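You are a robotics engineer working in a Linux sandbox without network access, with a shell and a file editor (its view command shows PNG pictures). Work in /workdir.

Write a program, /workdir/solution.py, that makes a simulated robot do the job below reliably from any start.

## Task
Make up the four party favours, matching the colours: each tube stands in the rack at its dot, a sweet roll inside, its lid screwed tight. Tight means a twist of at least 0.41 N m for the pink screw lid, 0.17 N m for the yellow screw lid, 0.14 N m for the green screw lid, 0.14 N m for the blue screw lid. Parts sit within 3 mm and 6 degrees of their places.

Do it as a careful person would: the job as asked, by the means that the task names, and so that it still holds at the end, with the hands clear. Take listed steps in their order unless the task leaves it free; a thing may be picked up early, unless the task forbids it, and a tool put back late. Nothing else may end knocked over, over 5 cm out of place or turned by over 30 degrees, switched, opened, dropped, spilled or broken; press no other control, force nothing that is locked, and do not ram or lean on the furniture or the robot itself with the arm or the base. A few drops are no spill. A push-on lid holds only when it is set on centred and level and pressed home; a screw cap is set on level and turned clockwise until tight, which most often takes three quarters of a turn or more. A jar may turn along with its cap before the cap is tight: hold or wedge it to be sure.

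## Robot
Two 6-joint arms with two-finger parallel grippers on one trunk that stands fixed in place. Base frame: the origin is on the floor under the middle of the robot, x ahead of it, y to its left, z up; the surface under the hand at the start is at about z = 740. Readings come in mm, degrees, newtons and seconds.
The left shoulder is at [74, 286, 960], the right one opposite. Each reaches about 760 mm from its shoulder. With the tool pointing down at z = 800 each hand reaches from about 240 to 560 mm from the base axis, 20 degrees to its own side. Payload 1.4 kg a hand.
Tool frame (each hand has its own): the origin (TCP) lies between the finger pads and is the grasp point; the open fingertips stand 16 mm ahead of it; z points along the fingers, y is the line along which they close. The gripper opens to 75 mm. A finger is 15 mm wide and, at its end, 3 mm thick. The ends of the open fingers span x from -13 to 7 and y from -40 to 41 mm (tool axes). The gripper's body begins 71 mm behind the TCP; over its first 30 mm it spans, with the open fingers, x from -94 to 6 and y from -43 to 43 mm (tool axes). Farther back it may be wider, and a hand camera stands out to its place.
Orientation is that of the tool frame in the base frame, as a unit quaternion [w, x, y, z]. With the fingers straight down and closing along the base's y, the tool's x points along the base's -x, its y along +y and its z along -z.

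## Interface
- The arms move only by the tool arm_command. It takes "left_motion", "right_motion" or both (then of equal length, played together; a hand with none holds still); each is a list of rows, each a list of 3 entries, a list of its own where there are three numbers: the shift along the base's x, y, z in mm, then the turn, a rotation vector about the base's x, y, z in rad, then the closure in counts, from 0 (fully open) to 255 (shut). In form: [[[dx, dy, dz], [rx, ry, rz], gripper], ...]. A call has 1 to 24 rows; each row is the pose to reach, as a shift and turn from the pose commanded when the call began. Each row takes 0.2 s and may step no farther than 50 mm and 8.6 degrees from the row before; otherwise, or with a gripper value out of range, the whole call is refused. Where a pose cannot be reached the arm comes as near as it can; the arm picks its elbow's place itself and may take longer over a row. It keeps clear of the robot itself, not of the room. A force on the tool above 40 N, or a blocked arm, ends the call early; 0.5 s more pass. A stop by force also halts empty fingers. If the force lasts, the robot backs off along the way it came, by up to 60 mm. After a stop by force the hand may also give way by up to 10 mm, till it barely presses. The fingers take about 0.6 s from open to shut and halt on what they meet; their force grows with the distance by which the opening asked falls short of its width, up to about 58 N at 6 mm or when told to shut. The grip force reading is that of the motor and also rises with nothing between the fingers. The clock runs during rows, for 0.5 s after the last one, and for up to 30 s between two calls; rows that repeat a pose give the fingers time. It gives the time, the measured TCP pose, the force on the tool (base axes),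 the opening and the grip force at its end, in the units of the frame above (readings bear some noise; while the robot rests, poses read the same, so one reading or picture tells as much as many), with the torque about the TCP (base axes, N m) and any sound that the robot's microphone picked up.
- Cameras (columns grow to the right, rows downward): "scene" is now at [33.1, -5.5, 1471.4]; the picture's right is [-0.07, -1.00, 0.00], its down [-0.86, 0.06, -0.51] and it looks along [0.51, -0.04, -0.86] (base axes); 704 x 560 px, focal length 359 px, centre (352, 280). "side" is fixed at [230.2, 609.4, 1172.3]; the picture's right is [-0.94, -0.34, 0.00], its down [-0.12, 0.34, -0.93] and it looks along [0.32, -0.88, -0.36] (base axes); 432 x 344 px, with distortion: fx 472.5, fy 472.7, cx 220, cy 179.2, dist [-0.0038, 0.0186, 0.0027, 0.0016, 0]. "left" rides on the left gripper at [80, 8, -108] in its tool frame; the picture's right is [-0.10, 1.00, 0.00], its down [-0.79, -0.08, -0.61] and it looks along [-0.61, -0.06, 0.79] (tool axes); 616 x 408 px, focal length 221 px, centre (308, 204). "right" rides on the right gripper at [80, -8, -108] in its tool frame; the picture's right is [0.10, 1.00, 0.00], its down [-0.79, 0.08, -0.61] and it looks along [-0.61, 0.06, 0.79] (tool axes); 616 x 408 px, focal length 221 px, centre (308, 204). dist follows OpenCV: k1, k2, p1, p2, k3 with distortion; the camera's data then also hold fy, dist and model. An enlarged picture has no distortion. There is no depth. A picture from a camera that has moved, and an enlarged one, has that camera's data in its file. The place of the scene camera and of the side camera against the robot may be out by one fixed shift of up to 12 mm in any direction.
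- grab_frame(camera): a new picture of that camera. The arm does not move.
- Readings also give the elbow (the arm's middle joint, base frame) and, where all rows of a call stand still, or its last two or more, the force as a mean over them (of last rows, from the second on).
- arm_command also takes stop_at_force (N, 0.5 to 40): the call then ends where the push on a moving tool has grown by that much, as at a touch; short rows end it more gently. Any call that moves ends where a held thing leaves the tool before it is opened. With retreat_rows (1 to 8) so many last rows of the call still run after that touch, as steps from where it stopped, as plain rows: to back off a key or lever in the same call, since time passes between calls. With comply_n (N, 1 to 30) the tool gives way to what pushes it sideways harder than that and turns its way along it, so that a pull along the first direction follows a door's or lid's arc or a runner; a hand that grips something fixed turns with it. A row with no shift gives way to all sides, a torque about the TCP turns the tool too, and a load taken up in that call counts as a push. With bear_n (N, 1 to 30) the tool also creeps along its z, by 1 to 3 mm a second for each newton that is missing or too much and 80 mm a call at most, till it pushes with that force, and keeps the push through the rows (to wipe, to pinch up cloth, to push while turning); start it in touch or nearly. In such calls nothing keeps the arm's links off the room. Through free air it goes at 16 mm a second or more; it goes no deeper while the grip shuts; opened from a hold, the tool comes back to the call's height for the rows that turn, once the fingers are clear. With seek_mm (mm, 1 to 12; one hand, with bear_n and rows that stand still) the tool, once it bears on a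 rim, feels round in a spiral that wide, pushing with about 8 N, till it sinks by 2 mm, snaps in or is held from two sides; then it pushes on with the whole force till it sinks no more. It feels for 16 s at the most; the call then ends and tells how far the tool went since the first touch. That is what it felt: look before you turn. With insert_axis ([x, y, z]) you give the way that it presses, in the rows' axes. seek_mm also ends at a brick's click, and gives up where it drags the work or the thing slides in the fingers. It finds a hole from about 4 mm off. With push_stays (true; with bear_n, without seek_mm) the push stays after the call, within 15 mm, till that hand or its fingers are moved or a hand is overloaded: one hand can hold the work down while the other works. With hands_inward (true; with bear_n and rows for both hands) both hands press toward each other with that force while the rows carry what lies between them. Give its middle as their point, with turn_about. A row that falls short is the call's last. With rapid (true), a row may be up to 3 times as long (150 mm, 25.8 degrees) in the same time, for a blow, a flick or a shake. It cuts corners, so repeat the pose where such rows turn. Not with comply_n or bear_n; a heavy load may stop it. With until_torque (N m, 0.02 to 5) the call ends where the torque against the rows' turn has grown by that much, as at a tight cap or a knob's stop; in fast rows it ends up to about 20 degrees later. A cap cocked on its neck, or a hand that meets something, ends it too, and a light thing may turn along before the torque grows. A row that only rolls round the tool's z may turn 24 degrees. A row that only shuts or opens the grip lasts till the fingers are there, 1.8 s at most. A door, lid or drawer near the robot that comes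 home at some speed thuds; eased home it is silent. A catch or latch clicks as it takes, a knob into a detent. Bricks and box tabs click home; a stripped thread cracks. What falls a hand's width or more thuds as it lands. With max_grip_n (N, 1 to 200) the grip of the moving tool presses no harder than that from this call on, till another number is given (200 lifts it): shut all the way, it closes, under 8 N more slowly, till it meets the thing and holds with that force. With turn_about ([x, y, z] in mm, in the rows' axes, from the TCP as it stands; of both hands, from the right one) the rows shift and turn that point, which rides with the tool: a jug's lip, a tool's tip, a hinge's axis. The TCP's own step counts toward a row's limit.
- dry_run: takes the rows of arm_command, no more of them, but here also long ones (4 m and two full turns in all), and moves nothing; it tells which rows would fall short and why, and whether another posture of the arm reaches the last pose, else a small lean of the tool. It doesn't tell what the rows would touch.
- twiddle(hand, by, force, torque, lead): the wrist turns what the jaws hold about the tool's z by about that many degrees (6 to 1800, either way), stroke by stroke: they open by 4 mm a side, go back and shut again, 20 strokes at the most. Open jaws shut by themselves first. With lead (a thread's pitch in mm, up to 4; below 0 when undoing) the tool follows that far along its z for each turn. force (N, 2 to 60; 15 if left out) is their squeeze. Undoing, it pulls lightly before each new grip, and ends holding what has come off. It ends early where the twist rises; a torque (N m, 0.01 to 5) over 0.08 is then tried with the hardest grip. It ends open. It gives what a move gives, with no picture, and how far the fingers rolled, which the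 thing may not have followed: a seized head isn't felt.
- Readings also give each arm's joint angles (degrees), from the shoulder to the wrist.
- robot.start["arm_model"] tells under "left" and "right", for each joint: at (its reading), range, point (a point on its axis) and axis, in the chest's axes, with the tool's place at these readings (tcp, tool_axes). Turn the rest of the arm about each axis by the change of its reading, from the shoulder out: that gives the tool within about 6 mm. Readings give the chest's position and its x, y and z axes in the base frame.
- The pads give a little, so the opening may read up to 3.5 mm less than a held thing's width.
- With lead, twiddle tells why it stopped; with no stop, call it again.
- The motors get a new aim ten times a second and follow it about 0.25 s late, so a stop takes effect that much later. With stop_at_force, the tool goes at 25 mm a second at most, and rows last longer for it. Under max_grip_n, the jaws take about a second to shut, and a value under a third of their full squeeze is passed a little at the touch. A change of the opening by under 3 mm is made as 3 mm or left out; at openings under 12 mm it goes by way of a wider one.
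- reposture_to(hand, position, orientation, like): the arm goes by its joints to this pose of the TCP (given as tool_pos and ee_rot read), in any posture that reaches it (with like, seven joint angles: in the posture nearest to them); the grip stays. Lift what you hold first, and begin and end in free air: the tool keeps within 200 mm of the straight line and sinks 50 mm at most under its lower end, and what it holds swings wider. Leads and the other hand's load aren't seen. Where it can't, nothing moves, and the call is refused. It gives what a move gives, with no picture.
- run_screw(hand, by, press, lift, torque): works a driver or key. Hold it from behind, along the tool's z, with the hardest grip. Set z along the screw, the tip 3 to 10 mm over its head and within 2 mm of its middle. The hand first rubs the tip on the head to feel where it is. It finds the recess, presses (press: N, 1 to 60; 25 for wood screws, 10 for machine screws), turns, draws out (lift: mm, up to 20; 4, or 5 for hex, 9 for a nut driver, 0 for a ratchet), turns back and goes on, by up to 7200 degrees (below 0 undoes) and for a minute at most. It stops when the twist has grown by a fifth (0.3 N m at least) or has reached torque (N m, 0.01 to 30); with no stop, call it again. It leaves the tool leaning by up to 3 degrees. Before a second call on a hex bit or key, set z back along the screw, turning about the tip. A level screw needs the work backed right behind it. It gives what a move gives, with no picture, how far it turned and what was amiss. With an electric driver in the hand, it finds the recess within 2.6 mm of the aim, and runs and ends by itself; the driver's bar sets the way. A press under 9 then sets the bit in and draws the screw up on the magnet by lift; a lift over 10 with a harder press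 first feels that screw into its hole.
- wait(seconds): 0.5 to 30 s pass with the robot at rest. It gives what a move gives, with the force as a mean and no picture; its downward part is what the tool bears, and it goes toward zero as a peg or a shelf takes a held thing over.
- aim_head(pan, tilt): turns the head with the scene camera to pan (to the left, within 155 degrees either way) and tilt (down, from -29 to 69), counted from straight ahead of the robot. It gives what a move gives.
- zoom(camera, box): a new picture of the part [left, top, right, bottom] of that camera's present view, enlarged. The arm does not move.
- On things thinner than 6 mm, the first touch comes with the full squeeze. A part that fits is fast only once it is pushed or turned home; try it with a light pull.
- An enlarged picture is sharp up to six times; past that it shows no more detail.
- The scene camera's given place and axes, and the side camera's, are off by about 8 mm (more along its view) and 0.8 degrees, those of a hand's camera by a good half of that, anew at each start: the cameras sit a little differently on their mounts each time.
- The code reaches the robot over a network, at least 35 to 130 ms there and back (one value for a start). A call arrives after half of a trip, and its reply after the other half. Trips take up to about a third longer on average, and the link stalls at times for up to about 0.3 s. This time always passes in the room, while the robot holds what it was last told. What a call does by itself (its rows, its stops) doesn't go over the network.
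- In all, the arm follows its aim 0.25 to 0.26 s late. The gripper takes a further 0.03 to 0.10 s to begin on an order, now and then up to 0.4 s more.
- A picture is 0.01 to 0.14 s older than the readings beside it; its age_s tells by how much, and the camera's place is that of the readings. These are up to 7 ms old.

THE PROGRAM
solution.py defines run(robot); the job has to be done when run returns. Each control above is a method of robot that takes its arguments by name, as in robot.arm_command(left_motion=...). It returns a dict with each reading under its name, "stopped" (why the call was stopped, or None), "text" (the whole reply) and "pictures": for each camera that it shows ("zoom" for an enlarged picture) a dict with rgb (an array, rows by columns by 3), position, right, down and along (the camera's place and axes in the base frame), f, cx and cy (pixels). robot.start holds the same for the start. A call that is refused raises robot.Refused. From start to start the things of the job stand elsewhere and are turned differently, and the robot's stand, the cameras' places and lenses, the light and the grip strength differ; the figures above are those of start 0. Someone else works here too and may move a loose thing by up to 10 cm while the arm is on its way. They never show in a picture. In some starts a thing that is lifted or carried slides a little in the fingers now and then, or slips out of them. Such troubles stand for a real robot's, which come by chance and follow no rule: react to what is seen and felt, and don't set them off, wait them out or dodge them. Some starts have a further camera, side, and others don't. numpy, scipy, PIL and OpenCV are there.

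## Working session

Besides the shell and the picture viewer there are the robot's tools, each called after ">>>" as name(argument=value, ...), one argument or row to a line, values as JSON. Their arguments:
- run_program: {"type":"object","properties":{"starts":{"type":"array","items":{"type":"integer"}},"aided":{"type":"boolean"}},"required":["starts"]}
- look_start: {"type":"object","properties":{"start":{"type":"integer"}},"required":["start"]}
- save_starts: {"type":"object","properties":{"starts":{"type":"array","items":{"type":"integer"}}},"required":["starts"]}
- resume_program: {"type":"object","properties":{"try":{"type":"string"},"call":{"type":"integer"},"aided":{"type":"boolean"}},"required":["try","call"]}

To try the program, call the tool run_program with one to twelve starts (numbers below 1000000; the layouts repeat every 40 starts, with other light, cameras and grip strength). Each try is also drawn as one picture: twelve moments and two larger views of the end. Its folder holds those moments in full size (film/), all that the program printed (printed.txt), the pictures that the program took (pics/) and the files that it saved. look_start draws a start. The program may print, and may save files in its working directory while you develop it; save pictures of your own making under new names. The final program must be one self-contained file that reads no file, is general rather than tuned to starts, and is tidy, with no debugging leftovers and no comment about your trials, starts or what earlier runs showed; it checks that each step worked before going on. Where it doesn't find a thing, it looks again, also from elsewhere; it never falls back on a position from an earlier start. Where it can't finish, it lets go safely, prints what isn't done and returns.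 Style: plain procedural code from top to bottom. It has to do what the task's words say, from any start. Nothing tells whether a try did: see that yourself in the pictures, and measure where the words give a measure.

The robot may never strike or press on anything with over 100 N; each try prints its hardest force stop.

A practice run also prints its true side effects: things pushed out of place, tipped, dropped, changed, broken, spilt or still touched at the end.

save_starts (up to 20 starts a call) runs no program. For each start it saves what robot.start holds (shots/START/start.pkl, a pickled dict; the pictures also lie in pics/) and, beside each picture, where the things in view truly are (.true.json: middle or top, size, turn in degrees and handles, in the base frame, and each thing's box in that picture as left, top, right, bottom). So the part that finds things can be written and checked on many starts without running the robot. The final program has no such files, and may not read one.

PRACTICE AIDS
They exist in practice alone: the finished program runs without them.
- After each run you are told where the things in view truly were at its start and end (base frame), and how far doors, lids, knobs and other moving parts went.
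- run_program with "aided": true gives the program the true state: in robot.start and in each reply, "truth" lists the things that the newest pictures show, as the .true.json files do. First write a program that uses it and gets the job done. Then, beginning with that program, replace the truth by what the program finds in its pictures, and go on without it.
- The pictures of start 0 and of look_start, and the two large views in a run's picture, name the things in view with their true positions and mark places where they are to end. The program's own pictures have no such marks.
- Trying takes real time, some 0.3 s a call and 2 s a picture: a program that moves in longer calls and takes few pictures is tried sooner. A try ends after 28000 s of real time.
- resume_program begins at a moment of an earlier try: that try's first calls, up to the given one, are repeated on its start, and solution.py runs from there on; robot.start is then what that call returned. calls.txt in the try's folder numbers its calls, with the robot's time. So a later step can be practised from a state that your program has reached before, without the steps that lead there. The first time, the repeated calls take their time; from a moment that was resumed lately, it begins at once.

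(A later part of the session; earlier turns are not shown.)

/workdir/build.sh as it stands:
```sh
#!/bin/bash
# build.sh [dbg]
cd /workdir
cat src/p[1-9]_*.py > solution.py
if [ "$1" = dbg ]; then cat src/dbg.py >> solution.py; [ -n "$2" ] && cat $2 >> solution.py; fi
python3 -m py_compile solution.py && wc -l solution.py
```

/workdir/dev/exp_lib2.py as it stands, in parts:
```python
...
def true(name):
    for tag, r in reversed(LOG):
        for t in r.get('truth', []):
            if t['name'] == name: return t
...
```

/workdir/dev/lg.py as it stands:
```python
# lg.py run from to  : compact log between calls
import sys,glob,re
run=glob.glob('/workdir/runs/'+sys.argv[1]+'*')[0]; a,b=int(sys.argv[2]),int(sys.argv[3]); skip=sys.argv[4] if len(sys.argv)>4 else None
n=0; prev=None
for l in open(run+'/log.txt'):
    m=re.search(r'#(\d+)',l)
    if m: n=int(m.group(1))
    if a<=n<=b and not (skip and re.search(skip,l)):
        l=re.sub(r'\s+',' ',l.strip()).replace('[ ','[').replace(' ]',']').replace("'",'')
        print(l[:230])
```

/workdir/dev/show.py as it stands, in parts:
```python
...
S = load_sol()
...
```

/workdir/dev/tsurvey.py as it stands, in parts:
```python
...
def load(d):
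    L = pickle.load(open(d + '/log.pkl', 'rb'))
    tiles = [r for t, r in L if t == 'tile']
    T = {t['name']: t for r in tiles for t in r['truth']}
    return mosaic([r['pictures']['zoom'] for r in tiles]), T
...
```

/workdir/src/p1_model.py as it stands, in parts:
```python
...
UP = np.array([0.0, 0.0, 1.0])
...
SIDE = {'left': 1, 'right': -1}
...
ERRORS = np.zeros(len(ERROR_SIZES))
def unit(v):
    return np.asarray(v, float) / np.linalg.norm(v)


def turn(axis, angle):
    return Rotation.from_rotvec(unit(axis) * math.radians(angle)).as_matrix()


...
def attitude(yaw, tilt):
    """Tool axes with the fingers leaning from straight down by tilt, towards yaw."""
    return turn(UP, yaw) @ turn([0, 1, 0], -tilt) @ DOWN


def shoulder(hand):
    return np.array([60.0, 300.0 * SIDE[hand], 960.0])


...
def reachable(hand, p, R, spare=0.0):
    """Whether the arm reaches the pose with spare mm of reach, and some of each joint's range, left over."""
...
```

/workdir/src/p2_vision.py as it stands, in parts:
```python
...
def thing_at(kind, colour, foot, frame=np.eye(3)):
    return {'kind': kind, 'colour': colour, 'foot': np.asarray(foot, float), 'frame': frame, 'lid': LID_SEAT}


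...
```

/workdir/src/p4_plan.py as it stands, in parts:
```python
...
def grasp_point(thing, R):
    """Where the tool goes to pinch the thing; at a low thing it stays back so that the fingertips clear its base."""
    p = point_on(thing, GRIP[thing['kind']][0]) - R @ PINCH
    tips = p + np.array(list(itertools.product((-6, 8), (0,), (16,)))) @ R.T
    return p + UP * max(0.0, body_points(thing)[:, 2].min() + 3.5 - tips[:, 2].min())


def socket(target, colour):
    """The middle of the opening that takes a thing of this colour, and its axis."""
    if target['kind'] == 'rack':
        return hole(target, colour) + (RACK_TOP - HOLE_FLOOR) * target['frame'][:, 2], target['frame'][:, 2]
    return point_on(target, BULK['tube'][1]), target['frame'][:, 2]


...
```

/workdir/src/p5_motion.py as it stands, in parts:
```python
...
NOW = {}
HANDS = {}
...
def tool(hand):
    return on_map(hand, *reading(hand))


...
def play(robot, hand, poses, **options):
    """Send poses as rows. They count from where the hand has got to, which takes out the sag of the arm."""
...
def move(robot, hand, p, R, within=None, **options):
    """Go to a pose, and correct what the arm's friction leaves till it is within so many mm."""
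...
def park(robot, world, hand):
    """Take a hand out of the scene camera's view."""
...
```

```bash
cd /workdir/dev; python3 lg.py 022_start41 220 280 "brown rack|line_up|> sink" | sed -E 's/ j6.*Tz.*//; s/ \| .*//; s/ lid \[.*//' | cut -c1-150
```

```text
#220 343.5 r n7 [384.7 111.4 955.5] err [1.5 1.1 1.4] 0.3
#221 347.4 r n16 [609.6 3.2 955.6] err [0.8 2. 1.5] 0.5
#222 349.0 r n5 [605. -0.4 894.2] err [-3.9 -1.6 -2.8] 0.7
fit #223 green capped q1.18 [606.5 0.2 801.1] moved [-0.1 -0.1 -0.1] lean [1. 0.5] lid 75.3
both: [0.2 -6.9 26.3]
#224 350.5 r n3 [608.9 4.5 883.7] err [1.4 0.9 1.1] 0.1
#225 352.3 r n6 [610.2 -1. 878.4] err [0.4 -0.2 -1.2] 0.3
fit #226 green capped q1.20 [612.9 0.2 785.4] moved [-0.2 -0.1 0.1] lean [0.2 0.1] lid 75.3
both: [0.2 0.5 11.1]
#227 354.6 r n6 [611. -1.4 872.8] err [1.3 -0.5 1.] 0.3
fit #228 green capped q1.22 [614. 0.3 779.8] moved [0. -0. -0.] lean [-0. -0.3] lid 75.3
both: [0.2 1.7 4.6]
#229 356.8 r n6 [606.1 -0.3 871.2] err [-3.3 0.4 -1.4] 0.2
fit #230 green capped q1.16 [609.1 0.8 778.2] moved [0.1 0.1 -0.1] lean [0.1 0.1] lid 75.4
both: [-0.5 -2.9 3.6]
#231 358.9 r n6 [610.3 -0.1 872.8] err [1.3 0.9 0.6] 0.2
fit #232 green capped q1.21 [613.4 0.9 779.7] moved [-0.1 -0. 0.] lean [-0. 0.2] lid 75.4
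both: [-0.6 1.4 5.4]
#233 361.0 r n6 [609.4 -0.2 871.8] err [0.2 0.7 -0.1] 0.3
fit #234 green capped q1.17 [612.1 1. 778.8] moved [-0.1 -0. 0.1] lean [0.2 0.1] lid 75.3
both: [-0.6 0.1 4.5]
#235 363.1 r n6 [609.4 -1.1 862.8] err [0.1 -0.9 2.4] 0.2
fit #236 green capped q1.22 [612.5 0.3 769.8] moved [0.1 0. -0.1] lean [-0.1 -0.1] lid 75.3
both: [0. 0.9 -3.8]
sunk 7 free
#237 366.1 r n10 [614.9 2.3 844.3] err [5.6 3.4 3.7] 2.1
fit #238 green capped q0.91 [611.3 0.6 751.7] moved [-3.5 -1.7 0.1] lean [4.6 2.] lid 75.4
both: [-0. 0.7 -21.5]
sunk 26.0 CAUGHT
#239 368.1 r n6 [609. -0.8 868.5] err [-6. -3.1 -7.3] 1.9
fit #240 green capped q1.08 [600.7 -4.8 776.8] moved [-1.3 -0.7 0.6] lean [6.9 3.2] lid 75.1
both: [6.5 -9.8 2.2]
#241 369.7 r n3 [605.9 3.9 874.9] err [0.1 -0.4 0.7] 0.7
#242 371.5 r n6 [608. -1.3 870.9] err [-0.2 -1.2 -0.3] 0.2
fit #243 green capped q1.10 [610.2 -0.4 778.9] moved [-0.4 -0.3 0.2] lean [0.2 0.] lid 75.1
both: [0.1 -0.5 4.4]
#244 373.6 r n6 [609.1 -0.7 862.7] err [1.1 0.6 3.2] 0.3
fit #245 green capped q1.03 [611.3 0.6 770.7] moved [-0.1 -0. 0.] lean [0.2 -0.2] lid 75.0
both: [-0.9 0.9 -2.9]
sunk 7 CAUGHT
#246 375.3 r n4 [608.5 -0.1 871.8] err [-0.6 0.6 -3.8] 0.0
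fit #247 green capped q1.04 [610.8 1.2 779.8] moved [0.1 0.1 -0.] lean [0.2 -0.2] lid 75.1
both: [-0.6 0.3 5.3]
#248 377.5 r n6 [608.8 -0.8 872.] err [-0.4 -0.7 1.] 0.1
fit #249 green capped q1.08 [611.1 0.3 780.] moved [0.1 0.1 -0.1] lean [0.3 0.] lid 75.2
both: [-0.5 -0. 5.5]
#250 379.6 r n6 [610.6 -0.5 872.9] err [0.9 0.4 2.] 0.2
fit #251 green capped q1.06 [613.4 0.9 780.7] moved [0.2 0.2 -0.2] lean [0.2 0.] lid 75.2
both: [-1.2 2.3 6.7]
#252 381.8 r n6 [607.7 -0.9 867.8] err [-1.5 0.1 -3.] 0.1
fit #253 green capped q1.11 [610.5 0.3 775.8] moved [-0.3 -0.3 0.2] lean [-0.1 -0.1] lid 75.1
both: [-0.4 -0.3 1.8]
#254 383.9 r n6 [610.2 -0.4 873.4] err [0.8 0.2 3.] 0.0
fit #255 green capped q1.02 [612.7 0.6 781.3] moved [0.1 0.2 -0.1] lean [0.2 0.2] lid 75.2
both: [-0.3 2.3 7.7]
#256 386.0 r n6 [608.3 -1.7 868.3] err [-0.7 -1.3 -1.8] 0.1
fit #257 green capped q1.06 [610.5 -0.6 776.4] moved [-0.2 -0.2 0.1] lean [0.3 -0.1] lid 75.1
both: [0.5 -0.1 2.]
#258 388.1 r n6 [610.5 0.9 872.7] err [1.1 1.5 1.9] 0.2
fit #259 green capped q1.08 [613.1 2.1 780.6] moved [0.2 0.2 -0.1] lean [0.1 -0.] lid 75.1
both: [-2.3 2.2 6.8]
#260 390.2 r n6 [609.4 -1.5 869.5] err [0.2 -0.7 -1.] 0.2
fit #261 green capped q1.07 [611.8 -0.3 777.5] moved [-0.2 -0.1 0.1] lean [0.2 -0.1] lid 75.1
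both: [0.2 0.7 3.1]
#262 392.1 r n5 [608.7 -1.5 861.9] err [-0.7 -0. 2.5] 0.4
fit #263 green capped q1.09 [611.4 -0.2 770.] moved [-0. -0. 0.1] lean [-0.1 -0.3] lid 75.0
both: [-0.5 0.6 -3.4]
sunk 7 CAUGHT
#264 393.8 r n4 [609.4 -1.5 870.4] err [0.7 0. -4.9] 0.1
fit #265 green capped q1.12 [611.7 -0.5 778.4] moved [-0.1 0. -0.1] lean [0.2 0.1] lid 75.0
both: [0.2 0.5 3.8]
#266 395.9 r n6 [607.1 -1.6 874.3] err [-0.5 0.1 3.2] 0.2
fit #267 green capped q1.06 [610.1 -0.5 782.2] moved [0.2 0.1 -0.1] lean [-0.2 0.] lid 75.2
both: [0.3 -1. 7.7]
#268 398.0 r n6 [607.9 -2.1 870.] err [0.4 -0.2 -1.1] 0.4
fit #269 green capped q1.07 [609.9 -1.4 778.] moved [-0.1 -0.1 0.1] lean [0.5 0.2] lid 75.1
both: [1.1 -0.7 3.7]
#270 400.2 r n6 [608.5 -2. 861.6] err [0.6 0.1 2.3] 0.3
fit #271 green capped q1.13 [612.2 -0.1 769.3] moved [0.9 0.6 -0.2] lean [-0.2 -0.4] lid 75.3
both: [0.2 1.5 -4.6]
sunk 7 free
#272 403.2 r n10 [608.3 -1.9 840.2] err [-0.2 0.2 -0.] 0.1
fit #273 green capped q0.94 [612. -0. 747.9] moved [0.1 0. 0.] lean [-0.3 -0.3] lid 75.2
both: [-0. 1.9 -25.7]
sunk 26.0 free
> let_go
#274 404.7 r n2 [608.3 -2.1 838.4] err [0. -0.2 -1.8] 0.4
#275 406.3 r n5 [609.5 -1.7 884.] err [1.2 0.4 0.1] 0.4
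#276 407.9 r n5 [609.9 -2.3 922.1] err [0.4 -0.5 -1.9] 0.1
#277 413.2 r n23 [285.1 -408.2 1020.3] err [-0.9 1.7 4.7] 0.5
#278 414.2 r n2 [265.7 -411.7 1019.4] err [-0.4 -0.2 -0.4] 0.3
SURVEY #280 rack [612.8 35.2] p:lid[508 -30]0.83,rol[505 -181]0.92,tub[449 142]0.85 y:lid[458 46]0.92,rol[477 -128]0.80,tub[376 207]0.72 g:rac[611 2]1
STEP blue left room 18 tube -> None [405. -60. 740.] tilt 0
> approach
```

```bash
cd /workdir/dev; python3 lg.py 022_start53 950 972 "line_up|> sink" | sed -E 's/ j6.*Tz.*//; s/ \| .*//; s/ lid \[.*//' | cut -c1-130; python3 show.py 022_start53 3 0.7 954 965 967; cp m.png m1.png; python3 show.py 022_start48 3 0.7 612 839 871; cp m.png m2.png; python3 -c "
import cv2,numpy as np
cv2.imwrite('m.png',np.vstack([cv2.imread('m1.png'),cv2.imread('m2.png')]))"
```

```text
fit #950 blue capped q0.97 [440.1 157.4 757.2] moved [-0.9 -0.1 -0.5] lean [0.7 -0.3] lid 75.0
> bring_over
#951 1410.0 l n7 [435.6 160.3 949.1] err [0.3 0.5 -0.] 0.1
#952 1413.2 l n13 [644. 145.1 950.5] err [0.5 -0.1 1.4] 0.2
#953 1414.7 l n5 [642.8 145.4 897.] err [-0.7 0.2 1.2] 0.4
fit #954 blue capped q1.02 [646.6 138.6 804.8] moved [0.9 -1.3 -0.4] lean [0. -0.2] lid 75.4
fit #954 brown rack q0.50 [625.1 43.5 740.4] moved [0.4 0.6 0.4] lean [0.1 0.]
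both: [-1.6 2.4 30.5]
learn l brown rack [0.4 0.6 0.4] -> [0.3 0.5 0.3] [0.1 0.]
#955 1416.8 l n4 [648. 151. 881.3] err [1. -0.5 -0.2] 0.5
#956 1418.5 l n6 [644.9 147.8 876.8] err [-0.8 1.2 -1.6] 0.3
fit #957 blue capped q0.91 [646.9 141.7 784.6] moved [-0.3 0.4 -0.] lean [1.2 -0.8] lid 75.1
fit #957 brown rack q0.67 [625. 40.7 740.6] moved [0.2 -2.9 0.3] lean [0.6 -0.3]
both: [4.4 2.4 9.7]
#958 1421.0 l n6 [645.1 142.1 878.4] err [-0. -1.6 -0.5] 0.2
fit #959 blue capped q0.71 [645.9 137.9 786.9] moved [-1.5 2.2 0.6] lean [1.4 -0.9] lid 74.1
fit #959 brown rack q0.55 [625.1 40.1 740.1] moved [0.1 -0.6 -0.5] lean [0.7 -0.3]
both: [1.1 2.9 12.6]
#960 1423.7 l n6 [646.6 143.1 870.1] err [0.1 1.8 -0.1] 0.2
fit #961 blue capped q0.84 [650.2 136.3 778.3] moved [1. -1.2 -0.3] lean [0. 0.4] lid 74.8
fit #961 brown rack q0.70 [625.2 40.1 739.5] moved [0.1 -0.1 -0.6] lean [0.7 -0.4]
both: [0.5 -1.8 4.5]
#962 1426.2 l n6 [646.2 140.7 872.1] err [0.4 -1. 1.9] 0.3
fit #963 blue capped q0.85 [649.2 134.9 780.1] moved [0.1 -0.4 -0.1] lean [0.4 -0.6] lid 74.9
fit #963 brown rack q0.65 [625.3 40. 739.3] moved [0.1 -0. -0.2] lean [0.6 -0.3]
both: [-1. -1.1 6.5]
#964 1428.8 l n6 [646.3 143.2 872.] err [0.6 0.9 1.9] 0.3
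fit #965 blue capped q0.88 [648.9 136.7 780.] moved [0.1 -0.1 0.] lean [0.7 -0.1] lid 74.9
fit #965 brown rack q0.70 [625.3 39.9 739.] moved [-0.1 -0.1 -0.3] lean [0.6 -0.2]
both: [0.7 -0.5 6.9]
#966 1431.5 l n7 [645.8 141.9 860.9] err [-0.4 -1.3 2.8] 0.3
fit #967 blue capped q1.00 [648.7 134.5 768.9] moved [0. -0.3 -0.1] lean [0.5 0.4] lid 75.1
TROUBLE #967 the brown rack isnt where it was
fit #967 brown rack q0.30 [625.1 39.7 739.5] moved [-0.1 -0.1 0.5] lean [0.7 -0.1]
the brown rack isnt where it was; looking again
> put_down
#968 1433.7 l n5 [645.6 140.7 890.7] err [-0.1 -1.2 -5.2] 0.2
> set_on_table
#969 1435.6 l n6 [645.4 141.6 963.3] err [-0.2 0.9 1.3] 0.3
#970 1439.6 l n17 [437.9 152.9 961.4] err [1.2 -0.2 -0.7] 0.9
#971 1441.5 l n7 [434.6 153.6 862.8] err [-2.1 0.6 0.8] 0.3
fit #972 blue capped q1.08 [443. 154.8 770.9] moved [-0.3 -0. 0.1] lean [-0.9 0.] lid 75.1
```

View /workdir/dev/m.png

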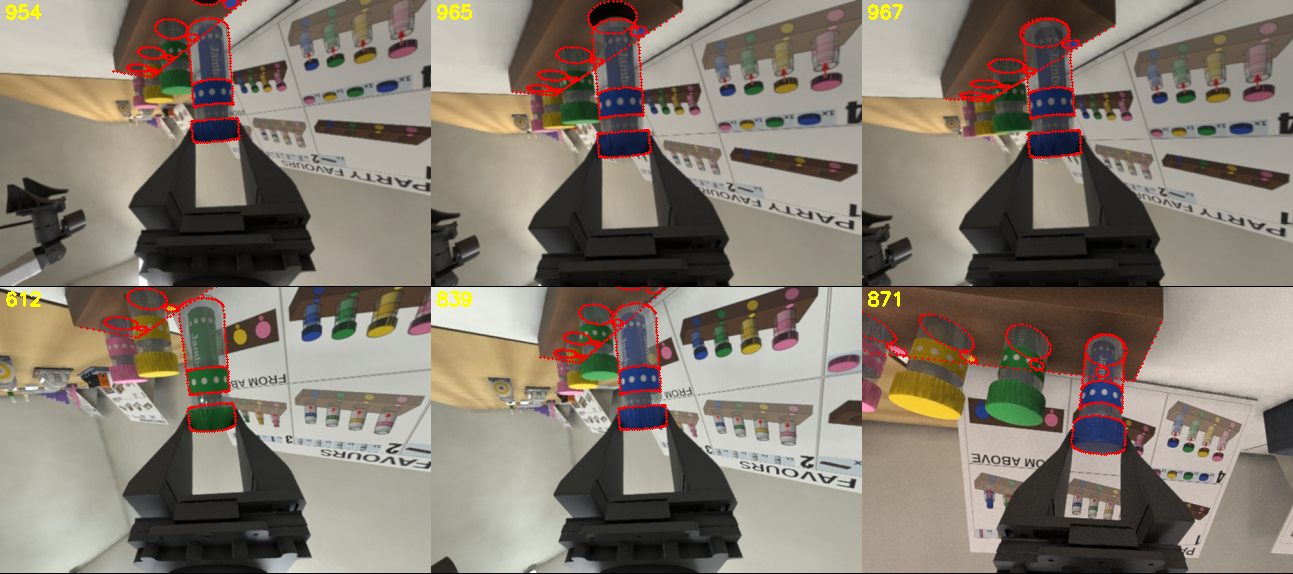

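```bash
cd /workdir/dev; cat tsim.py; cat > t13.py <<'EOF'
from show import *
import json
S.ERRORS[:]=0
for s in range(40):
    f=glob.glob('/workdir/shots/%d/pics/*scene*.true.json'%s)[0]
    t=[t for t in json.load(open(f))['things'] if 'rack' in t['name']][0]
    out=[]
    for x in S.HOLES:
        foot=np.array([*t['centre'][:2],748.])+S.turn(S.UP,t['yaw'])@[x,0,0]
        th=S.thing_at('capped','pink',foot); best=(99,'-')
        for hand in S.SIDE:
            for tilt in (0,10,20,30,40,45,50,54,58,65,72):
                if any(S.reachable(hand,S.grasp_point(th,R),R,10) and S.reachable(hand,S.grasp_point(th,R)+56*S.UP,R,10) for R in [S.attitude(y,tilt) for y in range(-84,90,12)]):
                    best=min(best,(tilt,hand[0])); break
        out.append('%d%s'%best)
    print(s,*out,end=' | ')
EOF
python3 t13.py
```

```text
exec(open('/workdir/dev/tplan.py').read())
for f in ('p5_motion','p6_job'): exec(open(f'/workdir/src/{f}.py').read())
def tilt_of(R): return round(angle_between(R[:, 2], -UP))
locate.q=0
for n in [int(a) for a in sys.argv[1:]] or range(40):
    try: w = world_of(n)
    except KeyError as e: print(n, 'missing', e); continue
    tight = set(); out = []; t0 = time.time()
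    for _ in range(40):
        plan = choose_step(w, tight, dict.fromkeys(COLOURS, 0))
        if not plan: break
        c = plan['colour']; P = w['parts'][c]
        if 'screw' in plan:
            m = plan_meeting(w, plan['hand'], plan['screw']); tight.add(c)
            out.append('S%s[%s]' % (plan['hand'][0], m and '%d,%d' % (m['foot'][2], m['yaws'][0] - m['yaws'][1])))
        else:
            t = plan['thing']; out.append('%s.%s%s%s%d/%d' % (c[0], t['kind'][0], '' if plan['target'] else '>', plan['hand'][0].upper(), tilt_of(plan['end']), min(plan['room'], 99)))
            if plan['target'] is None: P[t['kind']] = {**t, 'foot': plan['there']['foot']}
            elif t['kind'] == 'roll': del P['roll']; P['filled'] = {**P.pop('tube'), 'kind': 'filled'}
            elif t['kind'] == 'lid': del P['lid']; P['capped'] = {**P.pop('filled'), 'kind': 'capped'}
            else: P['racked'] = {**P.pop('capped'), 'foot': plan['there']['foot']}
    print(n, 'OK' if all('racked' in p for p in w['parts'].values()) else 'STUCK', '%.0fs' % (time.time() - t0), *out)
0 30r 30r 40r 40l | 1 40l 40l 40r 40r | 2 40l 45l 45r 40r | 3 40l 40r 30r 30r | 4 30l 40l 40r 30r | 5 30l 30r 30r 30r | 6 50l 45r 45r 50r | 7 40l 45l 40r 40r | 8 30r 30r 40r 40r | 9 40l 40r 30r 30r | 10 0r 0r 0r 0r | 11 30r 40r 40l 40l | 12 30l 40l 40r 30r | 13 40r 50l 45l 45l | 14 30l 40l 30r 20r | 15 40r 40r 45r 45l | 16 45r 40r 40r 30r | 17 40l 45l 45r 45r | 18 0l 20l 30l 30r | 19 30r 30l 30l 20l | 20 50r 50r 50r 50r | 21 20r 30r 40r 40l | 22 30l 30l 20r 0r | 23 20l 30l 30l 30r | 24 20r 20r 0r 0r | 25 40r 45r 50l 45l | 26 20r 20r 20r 30r | 27 58l 65l 58r 54r | 28 40r 30r 30r 40r | 29 20l 30l 20r 0r | 30 40l 40r 40r 30r | 31 45l 50l 45r 40r | 32 40l 30r 20r 20r | 33 40l 45l 45r 45r | 34 40l 30r 30r 20r | 35 20r 0r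 0r 0r | 36 20r 30r 30r 40r | 37 30l 40l 40l 30r | 38 0r 0r 20r 30l | 39 54l 58l 54r 45r | 
```

```bash
cd /workdir/dev; cat > sinks.py <<'EOF'
import sys,glob,re,numpy as np
def nums(s): return np.array([float(v) for v in re.findall(r'-?\d+\.?\d*',s)])
rows=[]
for run in sorted(sum([glob.glob('/workdir/runs/'+a+'*') for a in sys.argv[2:]],[])):
    kind=None; before=None
    for l in open(run+'/log.txt'):
        if l.startswith('STEP'): w=l.split(); kind=w[5]; tilt=w[-1]
        m=re.match(r'  #(\d+) .* err \[([^\]]*)\] ([\d.]+)',l)
        if m: call=int(m.group(1)); err=nums(m.group(2)); ang=m.group(3)
        if 'both:' in l: last=nums(l)
        if '> sink' in l: before=last
        if 'fit #' in l and ' %s q'%kind in l: mv=nums(re.search(r'moved \[([^\]]*)\]',l).group(1)); lean=nums(re.search(r'lean \[([^\]]*)\]',l).group(1))
        if 'sunk' in l: rows.append((run[-7:],call,kind,tilt,float(l.split()[1]),l.split()[2],before,err,ang,last,mv,lean))
from collections import Counter
print(sorted(Counter((r[2],r[4],r[5]) for r in rows).items()))
np.set_printoptions(precision=1,suppress=True)
for r in rows:
    if r[5]=='CAUGHT' and sys.argv[1]!='-' and sys.argv[1] in (r[2],'all'): print(re.sub(r'\s+',' ','%s #%d %s t%s d%d from %s err %s %s to %s slid %.1f lean %.1f'%(*r[:5],r[6],r[7],r[8],r[9],np.linalg.norm(r[10]),np.linalg.norm(r[11]))).replace('[ ','['))
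EOF
python3 sinks.py all 022
```

```text
[(('capped', 7.0, 'CAUGHT'), 28), (('capped', 7.0, 'free'), 36), (('capped', 26.0, 'CAUGHT'), 10), (('capped', 26.0, 'free'), 25), (('lid', 7.0, 'CAUGHT'), 4), (('lid', 7.0, 'free'), 27), (('lid', 10.0, 'free'), 27), (('roll', 8.0, 'free'), 27)]
start41 #237 capped t40 d26 from [0. 0.9 -3.8] err [5.6 3.4 3.7] 2.1 to [-0. 0.7 -21.5] slid 3.9 lean 5.0
start41 #244 capped t40 d7 from [0.1 -0.5 4.4] err [1.1 0.6 3.2] 0.3 to [-0.9 0.9 -2.9] slid 0.1 lean 0.3
start41 #262 capped t40 d7 from [0.2 0.7 3.1] err [-0.7 -0. 2.5] 0.4 to [-0.5 0.6 -3.4] slid 0.1 lean 0.3
start41 #870 capped t40 d26 from [0.4 1.1 -3.8] err [6.3 -10. 17.7] 4.2 to [0.8 1.1 -3.4] slid 7.6 lean 9.1
start41 #889 capped t40 d7 from [1.3 -0.8 2.7] err [1. 0.7 3.4] 0.2 to [1. -0. -2.9] slid 0.4 lean 0.6
start41 #905 capped t40 d7 from [1.7 0.6 6.8] err [0.5 0.5 3.3] 0.4 to [1.9 2. -2.5] slid 0.4 lean 0.4
start41 #917 capped t40 d26 from [1.5 1. -4.3] err [7.1 -10. 18.8] 4.4 to [1.9 1.7 -2.8] slid 6.3 lean 8.6
start48 #117 lid t20 d7 from [-0.6 0.5 3.3] err [0.1 -0.7 6.3] 0.3 to [0.3 0.6 0.5] slid 0.2 lean 0.3
start49 #406 capped t40 d26 from [0.1 1.1 -3.9] err [6.8 7.5 5.6] 2.8 to [0.1 -0.2 -19.1] slid 6.0 lean 8.3
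start49 #695 lid t30 d7 from [-0.5 -0.3 4.5] err [2. 2.1 7. ] 1.2 to [1.9 1.6 0.2] slid 0.2 lean 0.6
start49 #814 capped t40 d7 from [0.1 0.1 5.2] err [-0.2 -0.3 0.2] 0.0 to [-0.5 3.9 -6.2] slid 1.6 lean 2.8
start49 #824 capped t40 d7 from [-0.7 -0.3 5.1] err [0. -0.2 0.2] 0.1 to [0.1 3.2 -6.8] slid 1.7 lean 2.7
start49 #834 capped t40 d26 from [-0.2 2. -4.7] err [12.5 1.2 9.5] 3.5 to [-0.3 3.5 -14. ] slid 7.5 lean 6.2
start51 #217 capped t30 d7 from [-0.5 0.7 4.6] err [-0.1 0.6 3.5] 0.2 to [-0.5 0.1 -2.5] slid 0.2 lean 0.4
start51 #235 capped t30 d7 from [-0.3 -0.9 5.5] err [-0.7 -0.2 2.7] 0.3 to [-0.7 -0. -2.7] slid 0.1 lean 0.3
start51 #243 capped t30 d7 from [0.2 -0.5 2.7] err [-0.7 -0.4 3.2] 0.2 to [-0.1 0.1 -2.6] slid 0.3 lean 0.1
start51 #255 capped t30 d7 from [-0.1 1.8 3.6] err [0.9 0.1 3.6] 0.2 to [-0.1 0. -2.7] slid 0.0 lean 0.4
start51 #267 capped t30 d7 from [0.8 -2.1 4.8] err [-1.9 -1. 3.1] 0.4 to [-0.6 -0.2 -2.9] slid 0.3 lean 0.4
start51 #478 capped t58 d7 from [0.6 0.2 4.4] err [0.4 0.5 3. ] 0.4 to [0.3 -0.7 -3.5] slid 0.3 lean 0.6
start51 #490 capped t58 d7 from [-0.6 -0.3 6.9] err [0.5 1. 4. ] 0.4 to [-0.9 -2.1 -1.8] slid 0.6 lean 0.4
start51 #502 capped t58 d7 from [-1.3 0.1 1.7] err [1.5 -1. 5.8] 0.8 to [-3.7 -2.9 0.4] slid 0.0 lean 1.6
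start51 #510 capped t58 d7 from [1.4 -0.1 6.4] err [0. -0.7 3.4] 0.3 to [0.3 -0.9 -2.8] slid 0.1 lean 0.8
start51 #518 capped t58 d7 from [-1.2 -0.9 3.7] err [0.3 -0.3 5. ] 0.3 to [-2.5 -2.6 -0.4] slid 0.2 lean 0.8
start51 #528 capped t58 d7 from [2.3 1.1 5.6] err [-0.3 -0.8 2.6] 0.4 to [-0.6 -1.2 -3.2] slid 0.7 lean 3.5
start51 #567 capped t40 d7 from [0.3 -0.4 4.8] err [-0.3 -0. 4. ] 0.4 to [0.5 -0.6 -2.9] slid 0.1 lean 0.5
start51 #581 capped t40 d7 from [-0.9 -0.5 5. ] err [-0.9 0.8 3.6] 0.4 to [-0.5 -0. -2.5] slid 0.2 lean 0.4
start51 #589 capped t40 d7 from [0.9 -0.8 4.4] err [-0. -0.5 4.5] 0.9 to [0.8 -0.8 -1.7] slid 0.3 lean 0.7
start51 #595 capped t40 d7 from [-0.6 0.5 6.5] err [-0.1 -0.3 3.2] 0.1 to [-0.7 -0.1 -3.1] slid 0.3 lean 0.5
start51 #609 capped t40 d7 from [1.6 -0.8 3.6] err [-0.4 0.2 4.5] 0.3 to [1.1 -1.2 -1.6] slid 0.2 lean 0.6
start51 #813 capped t40 d7 from [0.1 -0.7 4.6] err [-0.3 0.5 2.2] 0.1 to [0. -0.3 -3.2] slid 0.1 lean 0.2
start52 #581 capped t40 d26 from [0.1 1. -3.8] err [7.1 7. 5.6] 2.8 to [-0.7 0.6 -19.3] slid 5.7 lean 6.8
start53 #125 lid t0 d7 from [-1. -0.1 3.7] err [-0.8 2.1 6.2] 0.5 to [-0.6 -0.4 -0.2] slid 0.0 lean 0.3
start53 #270 capped t50 d26 from [-0.1 -1.1 -3.9] err [12.3 -5.9 19.3] 4.5 to [-0.4 -1.9 -1.7] slid 7.5 lean 10.9
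start53 #372 lid t20 d7 from [1. -0.3 6. ] err [1.3 0.4 6.2] 0.4 to [3.5 0.3 -0.4] slid 0.0 lean 0.4
start53 #492 capped t50 d7 from [-0.6 0. 3.5] err [0. 0.5 3.2] 0.5 to [0.3 -1. -3.4] slid 0.4 lean 0.4
start53 #506 capped t50 d26 from [1. -1.5 -3.8] err [8.4 6.2 12.4] 3.5 to [2.6 -3.2 -11. ] slid 4.3 lean 7.0
start53 #525 capped t50 d7 from [0.3 -0.7 4.7] err [-0.1 1.3 3.6] 0.4 to [0.5 -1.1 -2.9] slid 0.1 lean 1.1
start53 #735 capped t58 d7 from [0.6 0.7 4.2] err [0.5 -1. 3.3] 0.5 to [-0.6 -1.4 -3.1] slid 0.2 lean 0.3
start53 #743 capped t58 d7 from [-0.6 0.1 4.6] err [0.5 -0.3 3.2] 0.1 to [-0.7 -1.3 -3. ] slid 0.3 lean 0.8
start53 #755 capped t58 d7 from [-1.3 -0.7 3.3] err [0.8 -0.9 5.5] 0.5 to [-2.3 -2.8 -1. ] slid 1.1 lean 1.2
start53 #1120 capped t50 d26 from [-0.8 -1.2 -3.7] err [13.5 -5.1 19.7] 4.7 to [-0.6 -2.5 -1.8] slid 7.2 lean 11.5
start53 #1201 capped t50 d26 from [-0.9 -1.2 -4.1] err [13.3 -5.3 19.6] 4.7 to [-0.4 -2.6 -1.9] slid 7.6 lean 11.1
```

```bash
cd /workdir/dev; cat > sinks2.py <<'EOF'
from show import *
np.set_printoptions(precision=1,suppress=True,linewidth=200)
out=[]
for run in sorted(sum([glob.glob('/workdir/runs/'+a+'*') for a in sys.argv[1:]],[])):
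    log=pickle.load(open(run+'/fits.pkl','rb'))[0]
    by={}
    for call,cam,exp,seen,q,*_ in log: by.setdefault(call,{})[seen['kind']]=(cam,seen,q)
    ev=[]; call=None
    for l in open(run+'/log.txt'):
        m=re.search(r'fit #(\d+)',l)
        if m: call=int(m.group(1))
        if l.startswith('STEP'): tilt=l.split()[-1]
        if 'sunk' in l and 'rack' in by.get(call,{}) and 'capped' in by[call]:
            cam,rack,q=by[call]['rack']; load=by[call]['capped'][1]
            mouth,axis=S.socket(rack,load['colour']); d=load['foot']-mouth
            d=d-load['frame'][:,2]*(d@axis+3)   # where the axis passes 3 mm under the rim
            ahead=S.unit((mouth-cam['position'])*[1,1,0]); left=np.cross(S.UP,ahead)
            ev.append((run[-2:],call,int(tilt),float(l.split()[1]),l.split()[2],d@ahead,d@left,(load['foot']-mouth)@axis))
    out+=ev
A=[e for e in out if e[3]>20 and e[4]=='free']
print('seated:',*['%s t%d(%.1f %.1f %.0f)'%(e[0],e[2],*e[5:]) for e in A])
print(np.mean([e[5:] for e in A],0),np.std([e[5:] for e in A],0))
ok=[e for e,n in zip(out,out[1:]) if e[3]<20 and e[4]=='free' and n[4]=='free']
print('entered:',*['%s t%d(%.1f %.1f %.1f)'%(e[0],e[2],*e[5:]) for e in ok]); print(np.mean([e[5:] for e in ok],0),np.std([e[5:] for e in ok],0))
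bad=[e for e,n in zip(out,out[1:]) if e[3]<20 and (e[4]!='free' or n[4]!='free')]
print('caught:',*['%s t%d(%.1f %.1f %.1f)'%(e[0],e[2],*e[5:]) for e in bad]); print(np.mean([e[5:] for e in bad],0),np.std([e[5:] for e in bad],0))
EOF
python3 sinks2.py 022
```

```text
seated: 41 t40(1.3 -1.0 -26) 41 t30(0.0 -0.7 -25) 41 t30(-0.4 -1.2 -26) 41 t65(1.6 -0.7 -26) 48 t30(1.7 -0.7 -24) 48 t50(0.7 0.0 -25) 48 t30(0.1 -0.7 -26) 48 t40(2.2 -0.9 -25) 49 t40(1.2 -0.4 -26) 49 t40(0.9 -1.1 -24) 49 t30(1.1 -0.4 -24) 49 t40(1.3 -0.1 -25) 50 t0(1.6 -0.5 -26) 50 t0(-0.8 -0.3 -26) 51 t30(-2.0 -1.2 -24) 51 t40(-2.8 -0.6 -24) 51 t40(1.4 -0.4 -26) 51 t40(1.7 -0.3 -26) 52 t30(-0.2 -0.6 -24) 52 t50(0.2 -0.5 -25) 52 t40(1.8 -0.5 -25) 52 t30(0.7 -0.7 -26) 53 t50(1.7 -0.2 -26) 53 t50(-1.2 -0.5 -25) 53 t58(-0.5 0.2 -26)
[  0.5  -0.6 -25.2] [1.2 0.4 0.8]
entered: 41 t40(1.2 -0.9 -4.6) 41 t30(-0.4 -0.1 -8.8) 41 t30(0.3 -1.2 -7.3) 41 t40(2.0 -0.2 -4.5) 41 t65(0.8 -0.1 -4.4) 48 t30(0.8 -0.9 -4.3) 48 t50(2.5 0.6 -5.4) 48 t30(2.3 -0.4 -7.6) 48 t40(2.4 -0.8 -6.8) 49 t40(1.4 -0.4 -5.7) 49 t40(1.9 -0.2 -8.3) 49 t30(2.5 -0.0 -7.8) 49 t40(1.5 0.2 -4.8) 50 t0(1.0 -0.2 -6.0) 50 t0(-0.2 -0.6 -5.2) 51 t30(0.4 -0.5 -5.3) 51 t40(-2.4 -0.4 -6.8) 51 t40(1.4 -0.4 -5.7) 51 t40(1.3 -0.2 -5.3) 52 t30(1.7 -0.4 -6.8) 52 t50(0.3 -0.1 -7.9) 52 t40(2.3 -0.6 -6.9) 52 t30(0.9 -0.4 -5.1) 53 t50(0.6 0.1 -5.0) 53 t50(-1.6 0.0 -7.0) 53 t58(-0.8 -0.0 -6.4)
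[ 0.9 -0.3 -6.2] [1.2 0.4 1.3]
caught: 41 t40(0.7 -0.5 -3.8) 41 t40(1.2 0.3 -2.9) 41 t40(0.7 0.1 -3.4) 41 t40(0.9 0.7 -3.8) 41 t40(0.9 -0.6 -2.9) 41 t40(2.6 0.8 -2.5) 41 t40(1.7 0.1 -4.3) 49 t40(0.5 -0.9 -3.9) 49 t40(3.9 0.5 -6.2) 49 t40(3.2 -0.1 -6.8) 49 t40(2.1 0.2 -4.7) 51 t30(-0.4 -0.3 -2.5) 51 t30(-0.4 -0.6 -2.7) 51 t30(-0.1 -0.1 -2.6) 51 t30(-0.1 -0.1 -2.7) 51 t30(-0.2 -0.6 -2.9) 51 t58(0.0 0.8 -3.5) 51 t58(1.7 1.5 -1.8) 51 t58(4.6 1.2 0.4) 51 t58(0.1 1.0 -2.8) 51 t58(3.4 1.3 -0.4) 51 t58(1.1 0.8 -3.2) 51 t40(0.7 -0.2 -2.9) 51 t40(-0.5 -0.3 -2.5) 51 t40(1.1 -0.3 -1.7) 51 t40(-0.5 -0.5 -3.1) 51 t40(1.6 -0.4 -1.6) 51 t40(0.3 0.1 -3.2) 52 t40(0.5 -0.8 -3.8) 53 t50(1.0 0.2 -3.9) 53 t50(0.9 -0.6 -3.4) 53 t50(1.7 -0.5 -3.8) 53 t50(1.0 -0.5 -2.9) 53 t58(1.3 0.7 -3.1) 53 t58(1.4 0.5 -3.0) 53 t58(3.5 0.7 -1.0) 53 t50(1.3 -0.5 -3.7) 53 t50(1.3 -0.6 -4.1)
[ 1.2  0.1 -3.1] [1.2 0.6 1.3]
```

```bash
cd /workdir/dev; cat > reg.py <<'EOF'
import sys,glob,re,numpy as np
np.set_printoptions(precision=2,suppress=True,linewidth=200)
def nums(s): return np.array([float(v) for v in re.findall(r'-?\d+\.?\d*',s)])
P=[]
for run in sorted(sum([glob.glob('/workdir/runs/'+a+'*') for a in sys.argv[1:]],[])):
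    seq=[]; inside=False
    for l in open(run+'/log.txt'):
        if l.startswith(' >'): inside='line_up' in l; seq=[]
        m=re.match(r'  #(\d+) [\d.]+ (.) n(\d+) \[([^\]]*)\] err \[([^\]]*)\]',l)
        if m and inside:
            p=nums(m.group(4)); e=nums(m.group(5)); d=p[:2]-[60,300 if m.group(2)=='l' else -300]; r=np.linalg.norm(d); d/=r
            e=np.array([e[:2]@d,e[1]*d[0]-e[0]*d[1],e[2]])
            if seq and seq[-1][0]==6 and int(m.group(3))==6: P.append((r,seq[-1][1],e))
            seq.append((int(m.group(3)),e))
for lo,hi in ((0,420),(420,520),(520,590),(590,800)):
    Q=[p for p in P if lo<=p[0]<hi]
    if len(Q)<4: continue
    A=np.array([p[1] for p in Q]); B=np.array([p[2] for p in Q])
    print(lo,hi,len(Q),'mean',B.mean(0),'rms',np.sqrt((B**2).mean(0)),'slope',(A*B).sum(0)/(A*A).sum(0))
EOF
python3 reg.py 022; python3 lg.py 022_start51 455 530 "fit|line_up|> sink|learn" | sed -E 's/ j6.*F/ F/; s/Tz.*//' | cut -c1-120 | head -50
```

```text
0 420 16 mean [-0.2  -0.13 -0.07] rms [0.57 0.38 1.06] slope [-0.36 -0.32 -0.71]
420 520 37 mean [-0.09 -0.02 -0.17] rms [0.63 0.82 0.99] slope [-0.38 -0.36 -0.53]
520 590 67 mean [0.06 0.   0.04] rms [0.67 0.75 1.04] slope [-0.21 -0.43 -0.29]
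590 800 102 mean [ 0.02 -0.06 -0.09] rms [0.81 0.67 1.3 ] slope [-0.33 -0.43 -0.38]
#456 678.2 l n2 [388.7 24.5 860.4] err [0.2 0.5 0.1] 0.2 F [-0.1 -0.4 -0.2] 
> close_in
#458 680.2 l n3 [388.1 25. 831.2] err [0.3 0.3 -0.5] 0.4 F [-1. -0.7 1.3] 
#459 682.0 l n3 [388.3 24.1 831.4] err [0.2 -0.9 0.1] 0.3 F [1.1 -0.2 1.2] 
> lift
#460 683.4 l n4 [385.5 26.3 851.] err [-2.8 2.2 -2.4] 0.5 F [0.3 0. -2.2] 
> bring_over
#462 685.0 l n4 [386.5 26.1 890.] err [0.9 -0.2 -1.] 0.1 F [0.2 -0.2 -1.9] 
#463 688.4 l n14 [598. -24.6 899.] err [1.2 -0.8 3.3] 0.6 F [-6.1 2.2 -1.7] 
both: [-2.5 -1.4 33.1]
#465 690.5 l n4 [599.6 -17.9 880.1] err [0.2 0.1 -0.6] 0.2 F [-4.4 1.3 -0.9] 
#466 692.2 l n6 [594.3 -21.9 875.6] err [-2.4 0.3 -2.2] 0.2 F [4.6 -0.4 -0.8] 
both: [5.4 2.8 9.1]
#468 694.2 l n6 [596.7 -25.6 878.2] err [0.9 0.3 -0.1] 0.3 F [2.7 -0.3 -1.4] 
both: [1.2 -0. 12.4]
#470 696.2 l n6 [595.8 -26.8 872.1] err [-0.1 -0.9 1.9] 0.2 F [-2.2 1.2 0.2] 
both: [-0.7 -0.3 7.4]
#472 698.3 l n6 [596.9 -26. 868.8] err [0.8 0.1 -0.4] 0.3 F [-5.9 2.7 1.1] 
both: [0.4 -1.6 5.]
#474 700.3 l n6 [595.2 -27. 868.2] err [-0.7 0.4 -0.4] 0.4 F [2.9 -0.6 -1.] 
both: [-0.5 1.3 3.7]
#476 702.4 l n6 [596. -27.3 868.6] err [-0.3 0.1 -0.4] 0.1 F [-2.8 1.1 -0.4] 
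both: [0.6 0.2 4.4]
#478 704.4 l n6 [596.4 -26.8 860.2] err [0.4 0.5 3.] 0.4 F [0.9 -0.1 1.8] 
both: [0.3 -0.7 -3.5]
sunk 7 CAUGHT
#480 706.5 l n4 [596.8 -27.6 870.6] err [0.4 -0.8 -3.1] 0.3 F [-3.1 1.8 -1.8] 
both: [0.3 -0.1 5.8]
#482 708.5 l n6 [596.1 -26.8 868.7] err [-0.4 0.4 -0.5] 0.3 F [4.3 -1.9 -1.6] 
both: [0.8 0.3 4.1]
#484 710.5 l n6 [597.8 -27.6 871.9] err [1.5 -0.2 2.8] 0.4 F [0.9 -0.4 -0.1] 
both: [0.4 -1.3 8.]
#486 712.5 l n6 [594.7 -27.3 865.4] err [-1. 0. -3.] 0.2 F [4.1 -1.8 -1.] 
both: [-0.3 1. 0.8]
#488 715.2 l n6 [596.3 -29.5 871.] err [0.2 -1.3 1.8] 0.3 F [-3.1 2.1 -0.7] 
both: [-0.6 -0.3 6.9]
#490 717.4 l n7 [596.8 -28.6 861.] err [0.5 1. 4.] 0.4 F [-3.8 3. 3.2] 
both: [-0.9 -2.1 -1.8]
sunk 7 CAUGHT
#492 719.4 l n3 [596.3 -29.2 866.6] err [-0.5 -0.6 -6.3] 0.4 F [0.8 0.7 -1.5] 
both: [-1.1 -0.3 2.3]
#494 721.4 l n6 [596.9 -28.8 871.6] err [0.4 0.1 2.9] 0.3 F [-2.5 1.8 -0.1] 
both: [0.3 -0.6 7.6]
#496 723.4 l n6 [595.2 -28.8 866.3] err [-1.1 -0.4 -2.1] 0.3 F [3.4 -1.3 -0.4] 
both: [-2.4 0.7 2.4]
#498 725.4 l n6 [597. -28.3 871.] err [0.2 0.6 2.5] 0.3 F [1.6 -0.6 0.4] 
both: [0.3 -1.1 7.2]
#500 727.4 l n6 [596.1 -28. 865.6] err [-0.3 0.5 -2.6] 0.4 F [3.3 -0.3 -0.6] 
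both: [-1.3 0.1 1.7]
#502 729.8 l n5 [597.6 -29. 862.7] err [1.5 -1. 5.8] 0.8 F [-2.9 1.1 2.] 
```

```bash
cd /workdir; cat > dev/probe_edge.py <<'EOF'

def run(robot):
    NOW.update(robot.start); ERRORS[:] = 0
    import io, contextlib
    for hand in SIDE: HANDS[hand] = {'closure': 0, 'load': None, 'width': 0, 'origin': None, 'beside': False, 'mount': np.zeros(6)}
    rng = np.random.default_rng(0); res = []
    np.set_printoptions(precision=1, suppress=True)
    with contextlib.redirect_stdout(io.StringIO()):
        park(robot, None, 'left'); park(robot, None, 'right'); hand = 'right'
        for p0, R in ((np.array([400., -60, 930]), attitude(35, 0)), (np.array([600., -60, 930]), attitude(24, 45))):
            out = unit((p0 - shoulder(hand)) * [1, 1, 0]); left = np.cross(UP, out); F = np.array([out, left, UP])
            for nm, aside, shares in (('A', 5 * left + 3 * UP, (1, 1, .66, .33, 0, 0)), ('B', 5 * left + 9 * UP, (1, 1, .66, .33, 0, 0)),
                                      ('C', 5 * left + 9 * UP - 5 * out, (1, 1, .66, .33, 0, 0)), ('D', 5 * left + 9 * UP + 5 * out, (1, 1, .66, .33, 0, 0)),
                                      ('E', 5 * left + 9 * UP, (1, 1, .7, .45, .25, .12, .04, 0, 0))):
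                move(robot, hand, p0 + 20 * UP, R); E, Dr = [], []
                for k in range(12):
                    p = p0 + rng.normal(0, 0.8, 3)
                    play(robot, hand, [(p + s * aside, R) for s in shares]); E.append(F @ (tool(hand)[0] - p))
                    if k % 4 == 3:
                        q, S = tool(hand); move(robot, hand, q - 14 * UP, S, step=4); Dr.append(F @ (tool(hand)[0] - q + 14 * UP))
                E = np.array(E); keep = np.arange(12) % 4 > 0
                res.append('%d %s rms %s first %s drift %s %s %s' % (p0[0], nm, np.sqrt((E[keep] ** 2).mean(0)), np.sqrt((E[~keep] ** 2).mean(0)), *Dr))
    print('\n'.join(res))
EOF
./build.sh dbg dev/probe_edge.py
```

```text
1644 solution.py
```

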